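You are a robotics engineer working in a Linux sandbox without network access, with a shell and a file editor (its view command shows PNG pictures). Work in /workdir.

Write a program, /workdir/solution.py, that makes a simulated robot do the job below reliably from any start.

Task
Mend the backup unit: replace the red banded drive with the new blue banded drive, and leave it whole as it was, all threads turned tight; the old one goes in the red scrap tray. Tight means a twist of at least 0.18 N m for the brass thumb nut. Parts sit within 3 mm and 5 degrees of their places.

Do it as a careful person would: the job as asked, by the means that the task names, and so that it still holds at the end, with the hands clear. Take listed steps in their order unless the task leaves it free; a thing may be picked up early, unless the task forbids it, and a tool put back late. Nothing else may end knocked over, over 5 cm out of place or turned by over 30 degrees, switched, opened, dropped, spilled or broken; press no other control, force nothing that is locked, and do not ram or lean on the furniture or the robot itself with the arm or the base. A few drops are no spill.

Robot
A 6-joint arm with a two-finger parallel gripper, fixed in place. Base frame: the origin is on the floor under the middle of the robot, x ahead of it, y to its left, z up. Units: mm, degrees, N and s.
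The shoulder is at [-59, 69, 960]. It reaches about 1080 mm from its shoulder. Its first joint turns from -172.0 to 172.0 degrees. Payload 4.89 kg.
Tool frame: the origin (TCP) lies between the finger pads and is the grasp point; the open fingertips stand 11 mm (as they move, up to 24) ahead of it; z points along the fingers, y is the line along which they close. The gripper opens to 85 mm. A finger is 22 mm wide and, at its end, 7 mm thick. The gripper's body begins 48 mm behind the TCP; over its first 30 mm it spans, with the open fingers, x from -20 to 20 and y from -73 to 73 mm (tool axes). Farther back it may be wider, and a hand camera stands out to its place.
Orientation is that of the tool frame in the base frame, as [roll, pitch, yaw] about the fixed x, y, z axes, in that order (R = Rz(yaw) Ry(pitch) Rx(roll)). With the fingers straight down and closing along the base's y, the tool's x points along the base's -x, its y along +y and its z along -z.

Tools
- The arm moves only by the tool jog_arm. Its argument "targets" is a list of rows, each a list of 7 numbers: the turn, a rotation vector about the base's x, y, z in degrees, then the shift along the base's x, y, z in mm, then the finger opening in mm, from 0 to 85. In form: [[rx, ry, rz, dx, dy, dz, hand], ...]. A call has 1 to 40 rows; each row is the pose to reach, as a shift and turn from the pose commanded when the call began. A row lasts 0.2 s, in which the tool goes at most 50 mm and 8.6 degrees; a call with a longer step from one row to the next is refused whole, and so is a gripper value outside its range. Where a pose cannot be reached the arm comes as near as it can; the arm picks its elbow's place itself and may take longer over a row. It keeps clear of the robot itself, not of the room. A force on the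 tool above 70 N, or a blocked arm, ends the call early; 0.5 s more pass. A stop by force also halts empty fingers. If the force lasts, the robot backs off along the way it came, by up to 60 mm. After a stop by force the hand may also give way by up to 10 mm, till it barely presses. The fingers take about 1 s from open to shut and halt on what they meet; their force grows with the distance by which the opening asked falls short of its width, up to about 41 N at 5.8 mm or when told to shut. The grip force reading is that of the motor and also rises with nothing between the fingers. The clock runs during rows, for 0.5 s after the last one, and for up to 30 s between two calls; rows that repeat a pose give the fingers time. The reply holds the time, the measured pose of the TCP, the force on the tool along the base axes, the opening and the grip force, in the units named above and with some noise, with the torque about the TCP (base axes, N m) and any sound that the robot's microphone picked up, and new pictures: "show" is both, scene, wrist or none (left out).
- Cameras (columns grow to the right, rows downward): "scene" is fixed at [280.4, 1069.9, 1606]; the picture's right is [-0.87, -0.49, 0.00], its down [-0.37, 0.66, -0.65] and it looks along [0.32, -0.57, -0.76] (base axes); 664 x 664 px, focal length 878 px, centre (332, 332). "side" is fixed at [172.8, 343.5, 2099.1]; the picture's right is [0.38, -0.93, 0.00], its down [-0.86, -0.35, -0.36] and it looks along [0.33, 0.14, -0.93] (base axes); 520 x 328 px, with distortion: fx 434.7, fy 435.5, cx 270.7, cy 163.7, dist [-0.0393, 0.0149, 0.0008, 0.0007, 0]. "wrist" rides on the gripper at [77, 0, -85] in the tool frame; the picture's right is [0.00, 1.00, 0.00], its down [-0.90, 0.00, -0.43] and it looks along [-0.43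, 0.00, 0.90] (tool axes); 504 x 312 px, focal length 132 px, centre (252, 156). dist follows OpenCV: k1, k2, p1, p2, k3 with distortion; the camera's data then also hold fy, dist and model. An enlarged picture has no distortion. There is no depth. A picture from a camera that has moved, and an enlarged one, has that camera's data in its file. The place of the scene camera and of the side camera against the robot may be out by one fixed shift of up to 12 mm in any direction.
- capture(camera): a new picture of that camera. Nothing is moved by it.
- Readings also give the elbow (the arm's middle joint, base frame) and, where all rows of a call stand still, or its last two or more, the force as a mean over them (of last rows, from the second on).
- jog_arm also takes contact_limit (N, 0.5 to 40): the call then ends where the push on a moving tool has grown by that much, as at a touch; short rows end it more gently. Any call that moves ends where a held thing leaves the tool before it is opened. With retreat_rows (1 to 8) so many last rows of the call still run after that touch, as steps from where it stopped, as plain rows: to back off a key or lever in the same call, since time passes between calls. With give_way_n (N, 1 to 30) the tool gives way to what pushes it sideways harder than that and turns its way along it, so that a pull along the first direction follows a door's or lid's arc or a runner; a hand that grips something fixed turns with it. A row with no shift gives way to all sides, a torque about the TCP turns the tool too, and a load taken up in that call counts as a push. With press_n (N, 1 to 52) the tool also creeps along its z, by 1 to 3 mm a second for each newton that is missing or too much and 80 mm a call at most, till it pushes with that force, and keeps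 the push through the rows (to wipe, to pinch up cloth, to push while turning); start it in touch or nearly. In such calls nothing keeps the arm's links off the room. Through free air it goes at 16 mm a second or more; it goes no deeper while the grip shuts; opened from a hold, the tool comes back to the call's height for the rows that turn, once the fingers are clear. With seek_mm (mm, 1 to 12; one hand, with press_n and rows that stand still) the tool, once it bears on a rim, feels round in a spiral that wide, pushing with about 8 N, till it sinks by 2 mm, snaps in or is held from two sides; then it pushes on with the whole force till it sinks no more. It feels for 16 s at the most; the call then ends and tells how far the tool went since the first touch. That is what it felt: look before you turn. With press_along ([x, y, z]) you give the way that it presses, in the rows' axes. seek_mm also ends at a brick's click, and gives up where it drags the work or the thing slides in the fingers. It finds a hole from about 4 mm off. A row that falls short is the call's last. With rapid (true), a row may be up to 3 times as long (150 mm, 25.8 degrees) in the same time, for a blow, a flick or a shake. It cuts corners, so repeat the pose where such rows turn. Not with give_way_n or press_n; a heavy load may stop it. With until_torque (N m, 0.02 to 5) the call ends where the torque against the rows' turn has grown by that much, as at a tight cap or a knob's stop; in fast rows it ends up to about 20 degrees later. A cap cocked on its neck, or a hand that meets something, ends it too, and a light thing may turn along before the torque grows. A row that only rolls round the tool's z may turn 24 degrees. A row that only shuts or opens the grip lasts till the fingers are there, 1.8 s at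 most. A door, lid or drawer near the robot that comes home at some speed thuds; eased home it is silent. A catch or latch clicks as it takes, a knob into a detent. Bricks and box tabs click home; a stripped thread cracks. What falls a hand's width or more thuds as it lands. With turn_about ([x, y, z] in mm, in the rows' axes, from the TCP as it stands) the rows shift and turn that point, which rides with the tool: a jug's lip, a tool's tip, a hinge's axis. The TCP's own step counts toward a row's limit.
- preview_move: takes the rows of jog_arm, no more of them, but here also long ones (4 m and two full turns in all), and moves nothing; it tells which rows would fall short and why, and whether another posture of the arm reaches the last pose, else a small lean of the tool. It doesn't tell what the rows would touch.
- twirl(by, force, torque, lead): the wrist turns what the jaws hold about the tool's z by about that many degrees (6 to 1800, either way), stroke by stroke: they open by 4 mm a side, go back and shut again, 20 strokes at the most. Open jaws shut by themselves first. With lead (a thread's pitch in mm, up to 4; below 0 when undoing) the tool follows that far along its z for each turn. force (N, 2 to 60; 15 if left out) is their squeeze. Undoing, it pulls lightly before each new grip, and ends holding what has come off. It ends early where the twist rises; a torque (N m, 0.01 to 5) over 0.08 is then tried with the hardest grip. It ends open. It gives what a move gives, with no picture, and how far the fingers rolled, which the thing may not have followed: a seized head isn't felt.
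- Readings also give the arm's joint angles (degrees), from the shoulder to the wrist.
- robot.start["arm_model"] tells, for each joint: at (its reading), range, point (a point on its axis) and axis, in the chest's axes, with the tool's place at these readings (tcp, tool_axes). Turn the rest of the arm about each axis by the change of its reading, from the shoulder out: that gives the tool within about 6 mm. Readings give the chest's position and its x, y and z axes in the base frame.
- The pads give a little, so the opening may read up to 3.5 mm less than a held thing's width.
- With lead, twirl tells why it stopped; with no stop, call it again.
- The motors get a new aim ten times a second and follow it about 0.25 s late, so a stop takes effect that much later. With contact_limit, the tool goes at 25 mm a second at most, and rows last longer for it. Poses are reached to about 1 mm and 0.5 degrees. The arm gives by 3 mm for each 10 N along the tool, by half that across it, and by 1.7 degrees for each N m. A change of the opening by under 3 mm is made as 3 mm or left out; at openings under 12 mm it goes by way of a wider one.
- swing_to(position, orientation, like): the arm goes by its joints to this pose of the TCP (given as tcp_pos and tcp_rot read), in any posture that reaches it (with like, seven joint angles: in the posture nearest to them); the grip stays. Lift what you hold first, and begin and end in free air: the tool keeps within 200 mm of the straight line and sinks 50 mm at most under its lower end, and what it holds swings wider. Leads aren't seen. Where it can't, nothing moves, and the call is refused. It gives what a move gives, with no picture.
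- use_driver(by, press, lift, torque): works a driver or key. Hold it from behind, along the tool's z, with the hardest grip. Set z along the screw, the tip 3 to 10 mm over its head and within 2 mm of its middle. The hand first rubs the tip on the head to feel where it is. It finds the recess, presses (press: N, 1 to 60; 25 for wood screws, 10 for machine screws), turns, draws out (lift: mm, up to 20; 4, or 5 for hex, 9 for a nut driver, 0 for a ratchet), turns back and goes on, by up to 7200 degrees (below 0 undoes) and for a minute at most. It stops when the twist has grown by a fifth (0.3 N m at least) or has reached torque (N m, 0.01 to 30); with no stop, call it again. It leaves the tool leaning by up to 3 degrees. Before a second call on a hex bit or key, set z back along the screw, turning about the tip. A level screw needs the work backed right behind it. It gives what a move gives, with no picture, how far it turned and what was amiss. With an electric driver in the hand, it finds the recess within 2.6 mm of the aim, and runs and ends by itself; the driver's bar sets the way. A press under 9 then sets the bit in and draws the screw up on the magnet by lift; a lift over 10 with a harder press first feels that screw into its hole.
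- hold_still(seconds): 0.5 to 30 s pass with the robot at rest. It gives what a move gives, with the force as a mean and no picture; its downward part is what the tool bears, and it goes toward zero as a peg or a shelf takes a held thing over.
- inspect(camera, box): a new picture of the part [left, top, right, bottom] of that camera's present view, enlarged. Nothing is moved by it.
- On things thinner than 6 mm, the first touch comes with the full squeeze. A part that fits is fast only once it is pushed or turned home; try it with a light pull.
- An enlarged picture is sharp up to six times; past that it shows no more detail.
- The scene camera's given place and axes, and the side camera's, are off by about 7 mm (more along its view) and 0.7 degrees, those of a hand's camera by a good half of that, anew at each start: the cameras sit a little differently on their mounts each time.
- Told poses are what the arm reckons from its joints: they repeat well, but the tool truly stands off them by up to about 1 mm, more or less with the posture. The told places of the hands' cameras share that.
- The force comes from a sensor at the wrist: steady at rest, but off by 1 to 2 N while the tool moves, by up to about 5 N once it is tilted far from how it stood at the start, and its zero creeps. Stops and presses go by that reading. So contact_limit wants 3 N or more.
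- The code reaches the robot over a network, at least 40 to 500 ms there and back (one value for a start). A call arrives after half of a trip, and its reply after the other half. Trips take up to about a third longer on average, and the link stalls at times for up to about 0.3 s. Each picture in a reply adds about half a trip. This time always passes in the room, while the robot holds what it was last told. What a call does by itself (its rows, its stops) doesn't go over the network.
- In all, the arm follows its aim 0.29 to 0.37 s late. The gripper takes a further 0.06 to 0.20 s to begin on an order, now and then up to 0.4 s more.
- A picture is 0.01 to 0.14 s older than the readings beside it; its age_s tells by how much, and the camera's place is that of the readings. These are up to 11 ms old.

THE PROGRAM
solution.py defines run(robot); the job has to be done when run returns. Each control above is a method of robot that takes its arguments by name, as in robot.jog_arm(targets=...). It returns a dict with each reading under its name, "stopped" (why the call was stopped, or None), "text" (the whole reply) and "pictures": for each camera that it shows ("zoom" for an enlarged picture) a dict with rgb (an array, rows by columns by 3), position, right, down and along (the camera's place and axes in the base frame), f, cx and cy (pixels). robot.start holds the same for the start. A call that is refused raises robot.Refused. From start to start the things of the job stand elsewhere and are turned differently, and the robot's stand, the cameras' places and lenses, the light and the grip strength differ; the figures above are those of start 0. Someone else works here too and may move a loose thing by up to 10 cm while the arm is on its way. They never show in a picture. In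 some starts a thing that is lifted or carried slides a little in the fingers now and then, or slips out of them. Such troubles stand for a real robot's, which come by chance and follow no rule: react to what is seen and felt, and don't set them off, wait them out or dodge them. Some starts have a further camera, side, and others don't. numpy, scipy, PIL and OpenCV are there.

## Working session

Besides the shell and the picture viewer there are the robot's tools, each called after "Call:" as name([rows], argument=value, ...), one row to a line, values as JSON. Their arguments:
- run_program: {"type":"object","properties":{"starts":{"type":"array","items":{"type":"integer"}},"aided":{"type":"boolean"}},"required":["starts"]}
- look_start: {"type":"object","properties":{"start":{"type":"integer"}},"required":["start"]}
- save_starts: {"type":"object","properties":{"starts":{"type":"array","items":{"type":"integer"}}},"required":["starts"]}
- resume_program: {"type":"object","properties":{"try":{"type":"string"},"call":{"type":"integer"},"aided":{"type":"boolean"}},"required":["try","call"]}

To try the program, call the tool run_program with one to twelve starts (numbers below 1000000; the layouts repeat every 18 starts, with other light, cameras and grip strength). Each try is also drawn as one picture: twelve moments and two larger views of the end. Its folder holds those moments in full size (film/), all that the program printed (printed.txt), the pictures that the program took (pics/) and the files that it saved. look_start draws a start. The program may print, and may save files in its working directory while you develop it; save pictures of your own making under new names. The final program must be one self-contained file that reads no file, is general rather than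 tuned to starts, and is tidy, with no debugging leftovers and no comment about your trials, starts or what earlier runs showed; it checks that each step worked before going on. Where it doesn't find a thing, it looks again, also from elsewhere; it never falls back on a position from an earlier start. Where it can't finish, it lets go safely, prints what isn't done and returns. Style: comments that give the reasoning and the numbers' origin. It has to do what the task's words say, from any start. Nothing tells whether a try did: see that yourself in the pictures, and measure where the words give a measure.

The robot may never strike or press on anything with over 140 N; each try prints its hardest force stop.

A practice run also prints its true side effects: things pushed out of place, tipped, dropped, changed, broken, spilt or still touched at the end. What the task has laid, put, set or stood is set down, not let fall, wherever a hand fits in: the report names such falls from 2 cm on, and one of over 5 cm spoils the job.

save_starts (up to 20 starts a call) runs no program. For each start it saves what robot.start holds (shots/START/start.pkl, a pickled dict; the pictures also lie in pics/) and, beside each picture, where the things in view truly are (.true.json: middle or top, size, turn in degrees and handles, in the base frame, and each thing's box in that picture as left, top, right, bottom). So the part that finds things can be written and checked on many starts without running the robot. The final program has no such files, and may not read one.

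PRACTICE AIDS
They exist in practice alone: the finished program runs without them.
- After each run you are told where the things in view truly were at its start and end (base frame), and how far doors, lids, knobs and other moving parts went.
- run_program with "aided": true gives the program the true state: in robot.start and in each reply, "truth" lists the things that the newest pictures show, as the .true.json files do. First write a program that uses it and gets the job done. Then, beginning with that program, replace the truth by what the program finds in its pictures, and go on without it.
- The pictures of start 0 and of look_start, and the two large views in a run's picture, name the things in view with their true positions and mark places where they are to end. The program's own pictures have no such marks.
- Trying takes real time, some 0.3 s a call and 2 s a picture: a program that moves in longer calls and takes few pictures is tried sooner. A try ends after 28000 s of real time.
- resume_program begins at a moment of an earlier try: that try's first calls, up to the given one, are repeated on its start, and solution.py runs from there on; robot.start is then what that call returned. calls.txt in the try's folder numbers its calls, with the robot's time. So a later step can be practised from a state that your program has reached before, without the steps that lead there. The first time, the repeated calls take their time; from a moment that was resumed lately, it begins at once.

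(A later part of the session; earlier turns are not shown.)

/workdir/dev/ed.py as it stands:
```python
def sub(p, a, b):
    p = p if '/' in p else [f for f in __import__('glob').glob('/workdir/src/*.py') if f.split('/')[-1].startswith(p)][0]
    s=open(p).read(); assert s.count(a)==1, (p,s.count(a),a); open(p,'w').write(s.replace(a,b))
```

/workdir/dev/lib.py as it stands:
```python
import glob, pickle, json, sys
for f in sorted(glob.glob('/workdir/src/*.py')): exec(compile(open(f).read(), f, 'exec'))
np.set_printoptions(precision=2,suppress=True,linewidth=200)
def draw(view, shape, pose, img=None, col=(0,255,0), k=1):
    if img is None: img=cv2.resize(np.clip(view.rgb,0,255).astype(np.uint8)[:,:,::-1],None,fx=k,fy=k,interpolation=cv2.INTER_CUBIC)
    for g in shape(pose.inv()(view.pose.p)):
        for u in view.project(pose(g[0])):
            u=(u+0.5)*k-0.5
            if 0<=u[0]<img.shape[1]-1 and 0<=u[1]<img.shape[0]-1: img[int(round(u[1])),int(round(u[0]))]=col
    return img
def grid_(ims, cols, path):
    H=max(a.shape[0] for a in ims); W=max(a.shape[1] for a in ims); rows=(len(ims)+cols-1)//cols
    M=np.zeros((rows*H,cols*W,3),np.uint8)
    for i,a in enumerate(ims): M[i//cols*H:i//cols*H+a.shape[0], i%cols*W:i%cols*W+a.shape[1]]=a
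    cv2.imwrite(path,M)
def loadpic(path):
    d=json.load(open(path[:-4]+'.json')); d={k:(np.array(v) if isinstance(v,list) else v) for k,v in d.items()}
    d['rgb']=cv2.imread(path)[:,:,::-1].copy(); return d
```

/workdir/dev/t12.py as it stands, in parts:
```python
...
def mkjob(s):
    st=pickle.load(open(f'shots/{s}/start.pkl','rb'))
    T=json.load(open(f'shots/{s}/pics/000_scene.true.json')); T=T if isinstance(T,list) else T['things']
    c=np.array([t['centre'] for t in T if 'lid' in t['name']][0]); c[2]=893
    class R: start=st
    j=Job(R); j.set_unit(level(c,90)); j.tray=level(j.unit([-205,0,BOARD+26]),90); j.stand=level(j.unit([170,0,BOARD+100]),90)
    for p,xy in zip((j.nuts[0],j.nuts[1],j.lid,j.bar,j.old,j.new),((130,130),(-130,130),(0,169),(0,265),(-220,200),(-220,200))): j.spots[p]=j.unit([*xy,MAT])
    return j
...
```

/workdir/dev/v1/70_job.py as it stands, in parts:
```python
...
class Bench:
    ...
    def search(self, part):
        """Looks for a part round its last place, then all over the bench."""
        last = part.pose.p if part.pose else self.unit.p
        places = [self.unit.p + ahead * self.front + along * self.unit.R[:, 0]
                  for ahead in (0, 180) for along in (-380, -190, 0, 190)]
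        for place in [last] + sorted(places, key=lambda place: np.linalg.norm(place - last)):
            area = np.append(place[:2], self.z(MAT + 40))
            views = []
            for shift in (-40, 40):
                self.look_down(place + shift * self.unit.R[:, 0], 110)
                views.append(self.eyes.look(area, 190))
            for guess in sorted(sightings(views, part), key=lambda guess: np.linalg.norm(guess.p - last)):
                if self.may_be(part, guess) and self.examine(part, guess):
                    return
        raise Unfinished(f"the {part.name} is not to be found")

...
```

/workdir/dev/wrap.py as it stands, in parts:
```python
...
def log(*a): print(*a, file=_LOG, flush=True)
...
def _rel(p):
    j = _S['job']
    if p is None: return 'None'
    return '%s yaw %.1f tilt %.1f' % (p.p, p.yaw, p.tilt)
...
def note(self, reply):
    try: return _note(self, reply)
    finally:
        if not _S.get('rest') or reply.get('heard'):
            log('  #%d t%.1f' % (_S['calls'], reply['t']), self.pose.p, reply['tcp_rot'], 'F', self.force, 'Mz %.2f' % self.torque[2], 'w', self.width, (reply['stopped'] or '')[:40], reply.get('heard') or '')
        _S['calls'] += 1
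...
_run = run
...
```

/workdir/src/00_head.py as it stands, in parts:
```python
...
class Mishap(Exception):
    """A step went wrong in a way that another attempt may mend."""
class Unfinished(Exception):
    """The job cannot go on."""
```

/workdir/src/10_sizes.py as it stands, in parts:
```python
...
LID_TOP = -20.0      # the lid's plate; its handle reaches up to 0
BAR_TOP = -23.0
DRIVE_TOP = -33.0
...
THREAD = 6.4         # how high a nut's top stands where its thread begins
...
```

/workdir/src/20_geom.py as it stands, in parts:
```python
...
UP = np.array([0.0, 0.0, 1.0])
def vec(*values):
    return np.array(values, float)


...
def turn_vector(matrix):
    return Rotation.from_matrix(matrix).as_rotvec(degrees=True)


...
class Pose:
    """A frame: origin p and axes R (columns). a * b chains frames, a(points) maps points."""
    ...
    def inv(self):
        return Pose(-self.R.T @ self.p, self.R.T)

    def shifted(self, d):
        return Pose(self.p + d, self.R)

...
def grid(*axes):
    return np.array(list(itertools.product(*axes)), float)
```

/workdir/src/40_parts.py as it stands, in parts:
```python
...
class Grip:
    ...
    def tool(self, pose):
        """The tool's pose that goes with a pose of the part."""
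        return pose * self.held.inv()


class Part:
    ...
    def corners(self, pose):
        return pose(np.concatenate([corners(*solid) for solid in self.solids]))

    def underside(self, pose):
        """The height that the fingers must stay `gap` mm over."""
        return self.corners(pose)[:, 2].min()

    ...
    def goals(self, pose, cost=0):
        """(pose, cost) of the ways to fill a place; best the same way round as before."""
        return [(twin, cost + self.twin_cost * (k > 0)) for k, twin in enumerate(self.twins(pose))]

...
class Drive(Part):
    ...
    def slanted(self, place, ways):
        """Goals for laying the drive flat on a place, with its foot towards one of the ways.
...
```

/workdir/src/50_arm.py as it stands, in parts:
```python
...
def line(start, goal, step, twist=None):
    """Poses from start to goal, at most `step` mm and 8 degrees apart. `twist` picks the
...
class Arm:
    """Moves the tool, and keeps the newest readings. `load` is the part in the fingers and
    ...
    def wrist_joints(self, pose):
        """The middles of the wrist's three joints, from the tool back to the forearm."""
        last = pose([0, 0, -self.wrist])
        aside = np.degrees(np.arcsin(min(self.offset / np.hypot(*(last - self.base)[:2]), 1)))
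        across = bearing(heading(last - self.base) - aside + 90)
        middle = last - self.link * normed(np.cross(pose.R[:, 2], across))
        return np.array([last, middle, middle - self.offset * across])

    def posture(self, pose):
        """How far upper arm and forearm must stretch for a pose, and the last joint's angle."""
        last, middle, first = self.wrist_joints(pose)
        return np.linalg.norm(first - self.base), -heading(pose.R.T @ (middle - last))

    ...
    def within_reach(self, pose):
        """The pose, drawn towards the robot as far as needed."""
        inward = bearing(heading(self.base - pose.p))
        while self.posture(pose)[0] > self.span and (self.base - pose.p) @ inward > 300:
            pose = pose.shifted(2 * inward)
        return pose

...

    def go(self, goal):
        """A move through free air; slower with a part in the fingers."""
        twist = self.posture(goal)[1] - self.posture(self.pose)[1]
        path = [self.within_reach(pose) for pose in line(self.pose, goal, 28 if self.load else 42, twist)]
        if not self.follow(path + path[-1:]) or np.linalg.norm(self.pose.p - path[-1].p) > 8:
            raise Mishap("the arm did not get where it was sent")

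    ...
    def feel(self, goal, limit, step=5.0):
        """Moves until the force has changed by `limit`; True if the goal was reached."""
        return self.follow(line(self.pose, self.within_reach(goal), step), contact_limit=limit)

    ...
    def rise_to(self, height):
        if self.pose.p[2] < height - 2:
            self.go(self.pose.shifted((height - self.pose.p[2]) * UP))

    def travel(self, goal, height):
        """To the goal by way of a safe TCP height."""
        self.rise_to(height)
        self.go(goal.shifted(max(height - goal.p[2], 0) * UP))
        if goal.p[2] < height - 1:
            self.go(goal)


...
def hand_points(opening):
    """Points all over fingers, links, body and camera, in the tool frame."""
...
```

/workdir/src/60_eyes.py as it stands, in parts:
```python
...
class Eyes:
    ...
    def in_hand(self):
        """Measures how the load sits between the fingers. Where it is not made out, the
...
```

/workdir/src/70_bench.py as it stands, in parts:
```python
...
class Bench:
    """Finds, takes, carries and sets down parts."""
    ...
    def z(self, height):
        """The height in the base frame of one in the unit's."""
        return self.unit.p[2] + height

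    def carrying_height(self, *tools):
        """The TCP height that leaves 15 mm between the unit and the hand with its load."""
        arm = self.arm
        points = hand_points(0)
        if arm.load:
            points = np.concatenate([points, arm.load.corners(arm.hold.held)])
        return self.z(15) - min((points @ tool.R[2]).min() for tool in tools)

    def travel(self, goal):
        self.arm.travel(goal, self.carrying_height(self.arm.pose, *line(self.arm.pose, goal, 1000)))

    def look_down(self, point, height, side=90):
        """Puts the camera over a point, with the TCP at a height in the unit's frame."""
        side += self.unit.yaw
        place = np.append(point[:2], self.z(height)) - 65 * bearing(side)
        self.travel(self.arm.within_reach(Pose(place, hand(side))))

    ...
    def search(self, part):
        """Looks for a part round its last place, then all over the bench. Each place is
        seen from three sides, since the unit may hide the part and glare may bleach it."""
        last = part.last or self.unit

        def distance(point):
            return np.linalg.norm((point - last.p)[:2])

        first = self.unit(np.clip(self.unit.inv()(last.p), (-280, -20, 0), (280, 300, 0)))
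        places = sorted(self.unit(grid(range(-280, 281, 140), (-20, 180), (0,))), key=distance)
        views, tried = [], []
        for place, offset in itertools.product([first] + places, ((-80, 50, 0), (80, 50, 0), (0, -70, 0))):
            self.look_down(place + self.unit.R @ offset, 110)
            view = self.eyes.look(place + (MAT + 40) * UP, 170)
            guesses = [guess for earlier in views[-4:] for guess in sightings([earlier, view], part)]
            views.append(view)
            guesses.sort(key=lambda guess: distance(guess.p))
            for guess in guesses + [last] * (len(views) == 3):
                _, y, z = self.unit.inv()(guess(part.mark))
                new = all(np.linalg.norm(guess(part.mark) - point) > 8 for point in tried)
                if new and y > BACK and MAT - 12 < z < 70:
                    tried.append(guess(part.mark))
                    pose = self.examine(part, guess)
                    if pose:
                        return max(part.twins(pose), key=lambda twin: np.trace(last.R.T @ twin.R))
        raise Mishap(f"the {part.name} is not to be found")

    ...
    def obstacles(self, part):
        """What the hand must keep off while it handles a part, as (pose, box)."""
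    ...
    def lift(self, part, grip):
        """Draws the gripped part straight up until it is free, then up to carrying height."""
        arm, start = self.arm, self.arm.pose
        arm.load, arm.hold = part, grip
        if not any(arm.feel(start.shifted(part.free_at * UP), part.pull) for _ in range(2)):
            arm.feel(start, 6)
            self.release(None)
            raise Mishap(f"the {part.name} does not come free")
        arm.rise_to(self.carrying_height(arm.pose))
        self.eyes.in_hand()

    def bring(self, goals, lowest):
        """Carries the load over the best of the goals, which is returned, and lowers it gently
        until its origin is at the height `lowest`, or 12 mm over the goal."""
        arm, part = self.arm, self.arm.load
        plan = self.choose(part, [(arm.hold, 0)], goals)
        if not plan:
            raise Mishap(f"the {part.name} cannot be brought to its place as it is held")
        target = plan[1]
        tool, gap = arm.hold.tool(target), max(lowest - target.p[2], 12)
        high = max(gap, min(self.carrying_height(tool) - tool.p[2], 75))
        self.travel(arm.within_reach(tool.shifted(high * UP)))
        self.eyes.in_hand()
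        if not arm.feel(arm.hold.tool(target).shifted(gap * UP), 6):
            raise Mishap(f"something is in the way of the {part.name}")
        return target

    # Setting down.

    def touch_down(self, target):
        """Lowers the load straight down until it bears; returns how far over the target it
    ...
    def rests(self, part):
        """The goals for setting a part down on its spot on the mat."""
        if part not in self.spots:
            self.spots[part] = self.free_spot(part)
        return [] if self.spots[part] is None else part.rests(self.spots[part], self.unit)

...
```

```bash
cd /workdir && grep -h "fit[0-9]* share" -A1 runs/012_start{7,11,4,0,1}/log.txt | grep -B1 "in_hand" | grep share | awk '{print}' | sed 's/->.*//' | awk '{printf "%s; ", $0}' | tr -s ' ' | cut -c1-3000; echo; python3 - <<'EOF'
exec(open('dev/ed.py').read())
sub('50','''    def go(self, goal):
        """A move through free air; slower with a part in the fingers."""
        twist = self.posture(goal)[1] - self.posture(self.pose)[1]
        path = [self.within_reach(pose) for pose in line(self.pose, goal, 28 if self.load else 42, twist)]
''','''    def way(self, start, goal, step):
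        """A line of poses that keeps the last joint within its range."""
        return line(start, goal, step, self.posture(goal)[1] - self.posture(start)[1])

    def go(self, *goals):
        """A move through free air; slower with a part in the fingers."""
        path = [self.within_reach(pose) for start, goal in zip((self.pose, *goals), goals)
                for pose in self.way(start, goal, 26 if self.load else 42)]
''')
sub('50','''
    def travel(self, goal, height):
        """To the goal by way of a safe TCP height."""
''','''
    def travel(self, goal, height):
        """To the goal by way of a safe height of the TCP."""
''')
s=open('src/70_bench.py').read()
i=s.index('    def carrying_height('); k=s.index('    def look_down(')
s=s[:i]+'''    def travel(self, goal):
        """Moves the empty hand, with its lowest point 15 mm over the unit."""
        tools = self.arm.pose, *line(self.arm.pose, goal, 1000)
        self.arm.travel(goal, self.z(15) - min((hand_points(0) @ tool.R[2]).min() for tool in tools))

'''+s[k:]
open('src/70_bench.py','w').write(s)
sub('70','''until it is free, then up to carrying height."""''','''until it is free."""''')
sub('70','''        arm.rise_to(self.carrying_height(arm.pose))
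        self.eyes.in_hand()
''','''        self.eyes.in_hand()

    def carry(self, goal):
        """Takes the load over a pose of the tool. The way is straight as seen from above, and
        no higher than it must be, so that a part that slips out does not fall far: 15 mm
        over all that is within 28 mm of hand or load, which allows for the arm's lag."""
        arm, part, frame = self.arm, self.arm.load, self.unit.inv()
        boxes = np.array([(frame * pose)(corners(*box)) for pose, box in self.obstacles(part)])
        low, high = boxes.min(1)[:, None], boxes.max(1)[:, None]
        body = np.concatenate([hand_points(arm.hold.width), part.bulk(arm.hold.held)])
        joint = 60 * vec((0, 0, -1), (1, 0, -0.5), (-1, 0, -0.5), (0, 1, -0.5), (0, -1, -0.5))

        def clear(tool):
            points = frame(np.concatenate([tool(body), *(arm.wrist_joints(tool)[:, None] + joint)]))
            near = np.all((points > low - 28) & (points < high + 28) | (False, False, True), axis=2)
            return arm.within_reach(tool.shifted(((high - points)[near, 2].max() + 15) * UP))

        # Twice, as a raised pose may have to be drawn in towards the robot.
        arm.go(*(clear(clear(tool)) for tool in (arm.pose, *arm.way(arm.pose, goal.shifted(
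            (arm.pose.p[2] - goal.p[2]) * UP), 16))))
''')
sub('70','''        tool, gap = arm.hold.tool(target), max(lowest - target.p[2], 12)
        high = max(gap, min(self.carrying_height(tool) - tool.p[2], 75))
        self.travel(arm.within_reach(tool.shifted(high * UP)))
        self.eyes.in_hand()
        if not arm.feel(arm.hold.tool(target).shifted(gap * UP), 6):
''','''        self.carry(arm.hold.tool(target))
        self.eyes.in_hand()
        if not arm.feel(arm.hold.tool(target).shifted(max(lowest - target.p[2], 12) * UP), 6):
''')
sub('70','raise Mishap(f"the {part.name} is not to be found")','raise Unfinished(f"the {part.name} is not to be found")')
sub('40','''    def underside(self, pose):
        """The height''','''    def bulk(self, pose):
        """Points all through the part."""
        return pose(np.concatenate([grid(*np.linspace(*solid, 5).T) for solid in self.solids]))

    def underside(self, pose):
        """The height''')
EOF
cat >> dev/wrap.py <<'EOF'
EOF
python3 - <<'EOF'
import pickle
keys={s:tuple(pickle.load(open(f'/workdir/shots/{s}/start.pkl','rb'))['tcp_pos']) for s in range(18)}
print(len(set(keys.values())))
open('/workdir/dev/drophook.py','w').write('''
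KEYS = %r
def drop_run(robot):
    s = min(KEYS, key=lambda s: np.linalg.norm(vec(*KEYS[s]) - robot.start['tcp_pos']))
    plan, count = DROPS.get(s, {}), {}
    log('DROP PLAN', s, plan)
    carry, follow, st = Bench.carry, Arm.follow, {}
    def carry_(self, goal):
        key = self.arm.load.name.split()[0]; count[key] = count.get(key, 0) + 1
        st['at'] = plan.get(key, {}).get(count[key])
        try: carry(self, goal)
        finally: st['at'] = None
    def follow_(self, path, origin=None, **o):
        if st.get('at') is None: return follow(self, path, origin, **o)
        at, st['at'] = st['at'], None
        n = max(1, int(at * (len(path) - 1))); head = path[:n][-36:]
        if n > 36: follow(self, path[:n - 36])
        rows = [[*turn_vector(p.R @ self.pose.R.T), *(p.p - self.pose.p), 0] for p in head]
        rows += [[*turn_vector(p.R @ self.pose.R.T), *(p.p - self.pose.p), self.hold.opening] for p in (path + path[-1:] * 3)[n:n + 3]]
        log('DROP', self.load.name, 'at', _rel(path[n] * self.hold.held), 'row', n, 'of', len(path))
        self.note(self.robot.jog_arm(targets=[[float(v) for v in r] for r in rows]))
        self.note(self.robot.hold_still(seconds=1))
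        follow(self, [self.pose])
        log('DROP MISSED'); return False
    Bench.carry, Arm.follow = carry_, follow_
    _run(robot)
DEV_RUN = drop_run
''' % keys)
EOF
cat > dev/t14.py <<'EOF'
exec(open('/workdir/dev/t12.py').read().split("if __name__")[0])
for s in (15,11):
    j=mkjob(s); u=j.unit; j.lid.pose=u.shifted(LID_TOP*UP); j.slot=0
    def show(part,pose,goals):
        (g,goal),txt=plan(j,part,pose,goals); a=j.arm; a.load,a.hold=part,g; a.pose=g.tool(pose).shifted(part.free_at*UP)
        def fol(path,**k): print(part.name,txt,len(path),' '.join('%d,%d,%d'%(*u.inv()((p*g.held).p)[:2],part.corners(p*g.held)[:,2].min()-893) for p in path)); a.pose=path[-1]; return True
        a.follow=fol; t0=time.time(); j.carry(g.tool(goal)); a.load=None
    show(j.nuts[0],u*Pose([62,0,THREAD]),[])
    j.lid.pose=j.rests(j.lid)[0][0]
    show(j.old,u*Pose([0,0,DRIVE_TOP]),j.old.slanted(j.tray([0,0,-22]),j.tray.yaw+vec(0,180)))
    show(j.new,j.stand,[goal for short in range(0,41,5) for goal in j.new.goals(u*Pose([0,0,DRIVE_TOP+short]),short/2)])
    show(j.bar,j.rests(j.bar)[0][0],j.bar.goals(u.shifted(BAR_TOP*UP)))
EOF
python3 dev/t14.py
```

```text
 fit15 share 1.00 moved [ 0. 0.1 -1.3] rv[-0.1 0. 0. ] ; fit16 share 1.00 moved [ 0. -0. -1.7] rv[-0. 0.1 0. ] ; fit18 share 0.99 moved [ 0.1 0.1 -0.2] rv[-0. 0.7 0. ] ; fit19 share 1.00 moved [ 0.1 0. -0.1] rv[-0.1 -0.1 -0. ] ; fit22 share 0.85 moved [ 0. 0.1 -0.2] rv[-0.2 -0.3 0.4] ; fit23 share 0.84 moved [-0.1 -0. 0.2] rv[-0.1 0.1 0.1] ; fit26 share 0.98 moved [-0.6 0.2 0.1] rv[-0. -0.2 0.7] ; fit27 share 0.98 moved [ 0.4 -0.1 -0.9] rv[-0. -0.6 0. ] ; fit15 share 0.99 moved [-0.1 -0. -1.4] rv[0. 0.3 0. ] ; fit16 share 0.96 moved [-0. 0. -0.] rv[ 0. -0.1 -0. ] ; fit18 share 1.00 moved [-0.8 -0. 0.4] rv[-0. 1.6 -0. ] ; fit19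 share 0.99 moved [ 0.1 0. -0.2] rv[ 0. -0.3 0. ] ; fit22 share 0.85 moved [-0.2 0.1 1. ] rv[-0.1 -0.5 -0. ] ; fit23 share 0.88 moved [ 0.1 -0.1 -0.1] rv[ 0.1 -0.1 0.1] ; fit26 share 0.98 moved [-0.5 0.1 0.4] rv[-0. -0.3 0.1] ; fit27 share 0.97 moved [ 0.3 -0. -1. ] rv[-0. -0.6 -0.1] ; fit15 share 0.66 moved [ 0.2 0. -0.7] rv[ 0. 0.1 -0. ] ; fit16 share 0.75 moved [ 1.3 -0.1 -0.8] rv[-0.1 -0.7 0. ] ; fit18 share 0.97 moved [-0.1 0.1 -1.8] rv[-0.1 -0.3 -0. ] ; fit19 share 0.98 moved [-0.1 0. 0.1] rv[-0.1 0. 0. ] ; fit22 share 0.78 moved [-0. 0.3 0.3] rv[-0.2 -0. -0.1] ; fit23 share 0.76 moved [ 0.1 -0.2 -0.5] rv[-0.2 -0.4 0.1] ; fit26 share 0.99 moved [-0.2 0.2 -0.2] rv[ 0. -0. -0.] ; fit27 share 0.98 moved [ 0. -0.1 -0.5] rv[ 0. -0.4 -0.1] ; fit15 share 0.99 moved [ 0.1 -0. -0.9] rv[-0. 1. 0.] ; fit16 share 0.97 moved [ 0. 0. -0.1] rv[-0. -0.2 0. ] ; fit18 share 0.99 moved [-0.1 0. -1.9] rv[-0. 0.4 -0. ] ; fit19 share 0.98 moved [-0.1 0. 0.1] rv[-0. -0.1 0. ] ; fit22 share 0.75 moved [ 0.2 0.1 -0.1] rv[-0.3 -0.5 -0.1] ; fit23 share 0.74 moved [ 0.1 -0. -0.3] rv[-0.2 -0.2 0.1] ; fit26 share 0.97 moved [-0.5 0.1 0.2] rv[-0. 0.1 0.2] ; fit27 share 0.99 moved [ 0.4 -0.1 -1.8] rv[-0. -1.1 -0. ] ; fit15 share 1.00 moved [ 0.1 -0.1 -1.3] rv[-0. 0.6 0. ] ; fit16 share 0.97 moved [ 0.1 -0. -0.1] rv[-0. -0.2 0. ] ; fit18 share 1.00 moved [ 0. -0.1 -0.3] rv[-0. 0.3 0. ] ; fit19 share 0.98 moved [ 0. 0. -0.] rv[ 0. -0.1 0. ] ; fit22 share 0.79 moved [-0.3 0. -0.3] rv[-0. 0.2 -0.1] ; fit23 share 0.79 moved [ 0.1 -0.2 -0.2] rv[ 0.2 -0.2 0.2] ; fit24 share 0.84 moved [ 0. 0. -6.7] rv[ 0.1 -0.1 0. ] ; fit27 share 0.97 moved [-0.2 -0.1 -0.3] rv[ 0. -0.3 0.3] ; fit28 share 0.96 moved [-0.1 -0. -0.5] rv[ 0. -0.4 -0.1] ; 

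18
thumb nut R w26 5@90>5@150 z-133 t0 14 62,0,9 68,13,7 75,26,6 82,39,6 89,52,3 96,65,-4 102,78,-5 106,84,-29 109,91,-53 113,97,-77 116,104,-102 123,117,-101 130,130,-101 130,130,-101
red banded drive D w70 -10@90>35@90 z-65 t45 21 -5,4,-40 -10,9,-18 -15,0,-18 -31,0,-17 -39,0,-5 -47,0,7 -63,0,7 -79,0,7 -95,0,7 -111,0,7 -127,0,7 -143,0,4 -148,0,-14 -153,0,-33 -159,0,-53 -174,0,-57 -182,0,-79 -190,0,-102 -206,0,-102 -222,0,-102 -222,0,-102
blue banded drive D w70 25@90>25@90 z-23 t0 18 168,1,-98 154,0,-98 139,0,-98 123,0,-115 118,0,-94 113,0,-73 108,0,-53 103,0,-33 97,0,-13 92,0,7 77,0,7 61,0,7 46,0,7 30,0,7 23,0,-5 15,0,-18 0,0,-18 0,0,-18
clamp bar D w18 0@90>0@90 z-23 t0 23 0,265,-116 0,257,-103 0,249,-90 0,233,-90 0,218,-71 0,202,-70 0,187,-70 0,171,-70 0,155,-70 0,140,-70 0,124,-71 0,109,-80 0,101,-67 0,93,-54 0,85,-37 0,77,-19 0,62,-18 0,46,-18 0,38,-5 0,31,7 0,15,7 0,0,7 0,0,7
thumb nut R w26 0@-150>0@-120 z-133 t0 13 62,0,12 68,13,12 75,26,7 82,39,7 89,52,4 96,65,-5 102,78,-5 109,91,-8 113,97,-29 116,104,-50 123,117,-69 130,130,-85 130,130,-85
red banded drive D w70 -15@-90>30@90 z-65 t45 30 0,0,-40 0,0,-18 -9,0,-18 -14,-1,-5 -18,-1,7 -28,-2,7 -37,-2,7 -47,-3,7 -57,-3,7 -66,-4,6 -76,-4,7 -86,-4,7 -96,-5,0 -106,-5,0 -116,-5,0 -126,-5,-6 -136,-4,-6 -145,-4,-7 -155,-4,-11 -165,-3,-12 -175,-3,-14 -178,-3,-31 -181,-2,-48 -184,-2,-65 -194,-2,-69 -198,-1,-85 -203,-1,-102 -212,0,-102 -222,0,-102 -222,0,-102
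blue banded drive D w70 0@90>0@90 z-33 t0 19 170,0,-98 154,0,-98 139,0,-98 131,0,-111 123,0,-125 118,0,-101 113,0,-77 108,0,-53 103,0,-33 97,0,-13 92,0,7 77,0,7 61,0,7 46,0,7 30,0,7 23,0,-5 15,0,-18 0,0,-18 0,0,-18
clamp bar D w18 0@90>0@90 z-23 t0 23 0,265,-116 0,257,-103 0,249,-90 0,233,-90 0,218,-71 0,202,-70 0,187,-70 0,171,-70 0,155,-70 0,140,-70 0,124,-71 0,109,-80 0,101,-67 0,93,-54 0,85,-37 0,77,-19 0,62,-18 0,46,-18 0,38,-5 0,31,7 0,15,7 0,0,7 0,0,7
```

```bash
cd /workdir; ls; ls src dev; wc -l src/*.py; cat dev/build.sh; cat src/00_head.py src/10_sizes.py src/20_geom.py
```

```text
__pycache__
dev
pics
runs
shots
solution.py
src
start0
dev:
30_view_old.py
30_view_prev.py
a.png
b.png
base.py
build.sh
drophook.py
ed.py
ex1.py
ex2.py
ex3.py
ex4.py
lib.py
m0.png
m1.png
mont.py
ms.png
obs.pkl
reach.py
t1.py
t10.py
t11.py
t12.py
t13.py
t14.py
t2.py
t3.py
t4.py
t5.py
t6.py
t7.py
t8.py
t9.py
v1
wrap.py

src:
00_head.py
10_sizes.py
20_geom.py
30_view.py
40_parts.py
50_arm.py
60_eyes.py
70_bench.py
75_wrench.py
80_job.py
   27 src/00_head.py
   20 src/10_sizes.py
   96 src/20_geom.py
  252 src/30_view.py
  244 src/40_parts.py
  152 src/50_arm.py
  162 src/60_eyes.py
  319 src/70_bench.py
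  101 src/75_wrench.py
  278 src/80_job.py
 1651 total
#!/bin/bash
# build.sh [final | extra.py]
cd /workdir
cat src/*.py > solution.py
if [ "$1" != final ]; then
  echo -e '\n\nDEV_RUN = None' >> solution.py
  [ -n "$1" ] && cat "$1" >> solution.py
  cat dev/wrap.py >> solution.py
fi
python3 -m py_compile solution.py && wc -l solution.py
"""Replaces the faulty drive of the backup unit.

Order of work: undo both thumb nuts, lift off the lid and the clamp bar, lay the red banded
drive in the scrap tray, push the blue banded one home, put bar, lid and nuts back, tighten.

The hand camera is calibrated on the two nuts. Every part is looked at just before it is
gripped, looked at again between the fingers before it is set down, and lowered by touch.
Units are mm, degrees, N and N m.
"""
import functools
import itertools

import cv2
import numpy as np
from scipy.ndimage import gaussian_filter1d
from scipy.optimize import least_squares
from scipy.spatial.transform import Rotation


class Mishap(Exception):
    """A step went wrong in a way that another attempt may mend."""


class Unfinished(Exception):
    """The job cannot go on."""


# ---------------------------------------------------------------- the unit's measures
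# Measured on the work with the hand camera and by touch. The unit's frame has its origin
# midway between the tops of the tight nuts, y towards the robot and z up.

STUD = 62.0          # from the middle to either stud
STUD_TIP = -8.0
LID_TOP = -20.0      # the lid's plate; its handle reaches up to 0
BAR_TOP = -23.0
DRIVE_TOP = -33.0
BASE_TOP = -68.0     # the face with the slots
BOARD = -143.0       # the board that unit, tray and spare drive stand on
MAT = -153.0
BACK = -200.0        # behind this y stands the leaflet
SLOTS = (-32.0, 0.0, 32.0)
PITCH = 1.0          # M6, right-handed
THREAD = 6.4         # how high a nut's top stands where its thread begins
NUT_OPENING = 38.0   # clears the nut by 6 mm a side, and the lid's handle
TIGHT = 0.32         # 0.18 is asked; the torque reading wavers by 0.03


# ---------------------------------------------------------------- geometry

UP = np.array([0.0, 0.0, 1.0])


def vec(*values):
    return np.array(values, float)


def normed(v):
    return v / np.linalg.norm(v)


def turn(rotvec):
    """Rotation matrix of a rotation vector in degrees."""
    return Rotation.from_rotvec(np.array(rotvec, float), degrees=True).as_matrix()


def turn_vector(matrix):
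    return Rotation.from_matrix(matrix).as_rotvec(degrees=True)


def swing(a, b):
    """Rotation vector of the shortest turn from one direction to another."""
    axis = np.cross(a, b)
    sine = np.linalg.norm(axis)
    return axis * np.degrees(np.arctan2(sine, a @ b)) / max(sine, 1e-9)


def heading(v):
    return np.degrees(np.arctan2(v[1], v[0]))


def bearing(degrees):
    return vec(np.cos(np.radians(degrees)), np.sin(np.radians(degrees)), 0)


def wrap(degrees, period=360.0):
    return (degrees + period / 2) % period - period / 2


class Pose:
    """A frame: origin p and axes R (columns). a * b chains frames, a(points) maps points."""

    def __init__(self, p=(0, 0, 0), R=np.eye(3)):
        self.p, self.R = np.array(p, float), np.array(R, float)

    def __call__(self, points):
        return np.asarray(points, float) @ self.R.T + self.p

    def __mul__(self, other):
        return Pose(self(other.p), self.R @ other.R)

    def inv(self):
        return Pose(-self.R.T @ self.p, self.R.T)

    def shifted(self, d):
        return Pose(self.p + d, self.R)

    def turned(self, rotvec, about=None):
        """Turned about a point, or else about its own origin."""
        about = self.p if about is None else about
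        R = turn(rotvec)
        return Pose(about + R @ (self.p - about), R @ self.R)

    def nudged(self, x):
        """Shifted by x[:3] and turned by x[3:]."""
        return self.turned(x[3:]).shifted(x[:3])

    @property
    def yaw(self):
        return heading(self.R[:, 0])

    @property
    def tilt(self):
        return np.degrees(np.arccos(np.clip(self.R[2, 2], -1, 1)))


def level(p, yaw=0.0):
    return Pose(p, turn(yaw * UP))


def hand(side, lean=0.0):
    """Tool axes with the fingers down and the camera (tool x) towards the heading `side`.
    A positive lean tips the fingers that way too, which puts the camera on top."""
    return turn(side * UP) @ turn([0, -lean, 0]) @ np.diag([1.0, -1.0, -1.0])


def corners(low, high):
    return np.array(list(itertools.product(*zip(low, high))), float)


def grid(*axes):
    return np.array(list(itertools.product(*axes)), float)
```

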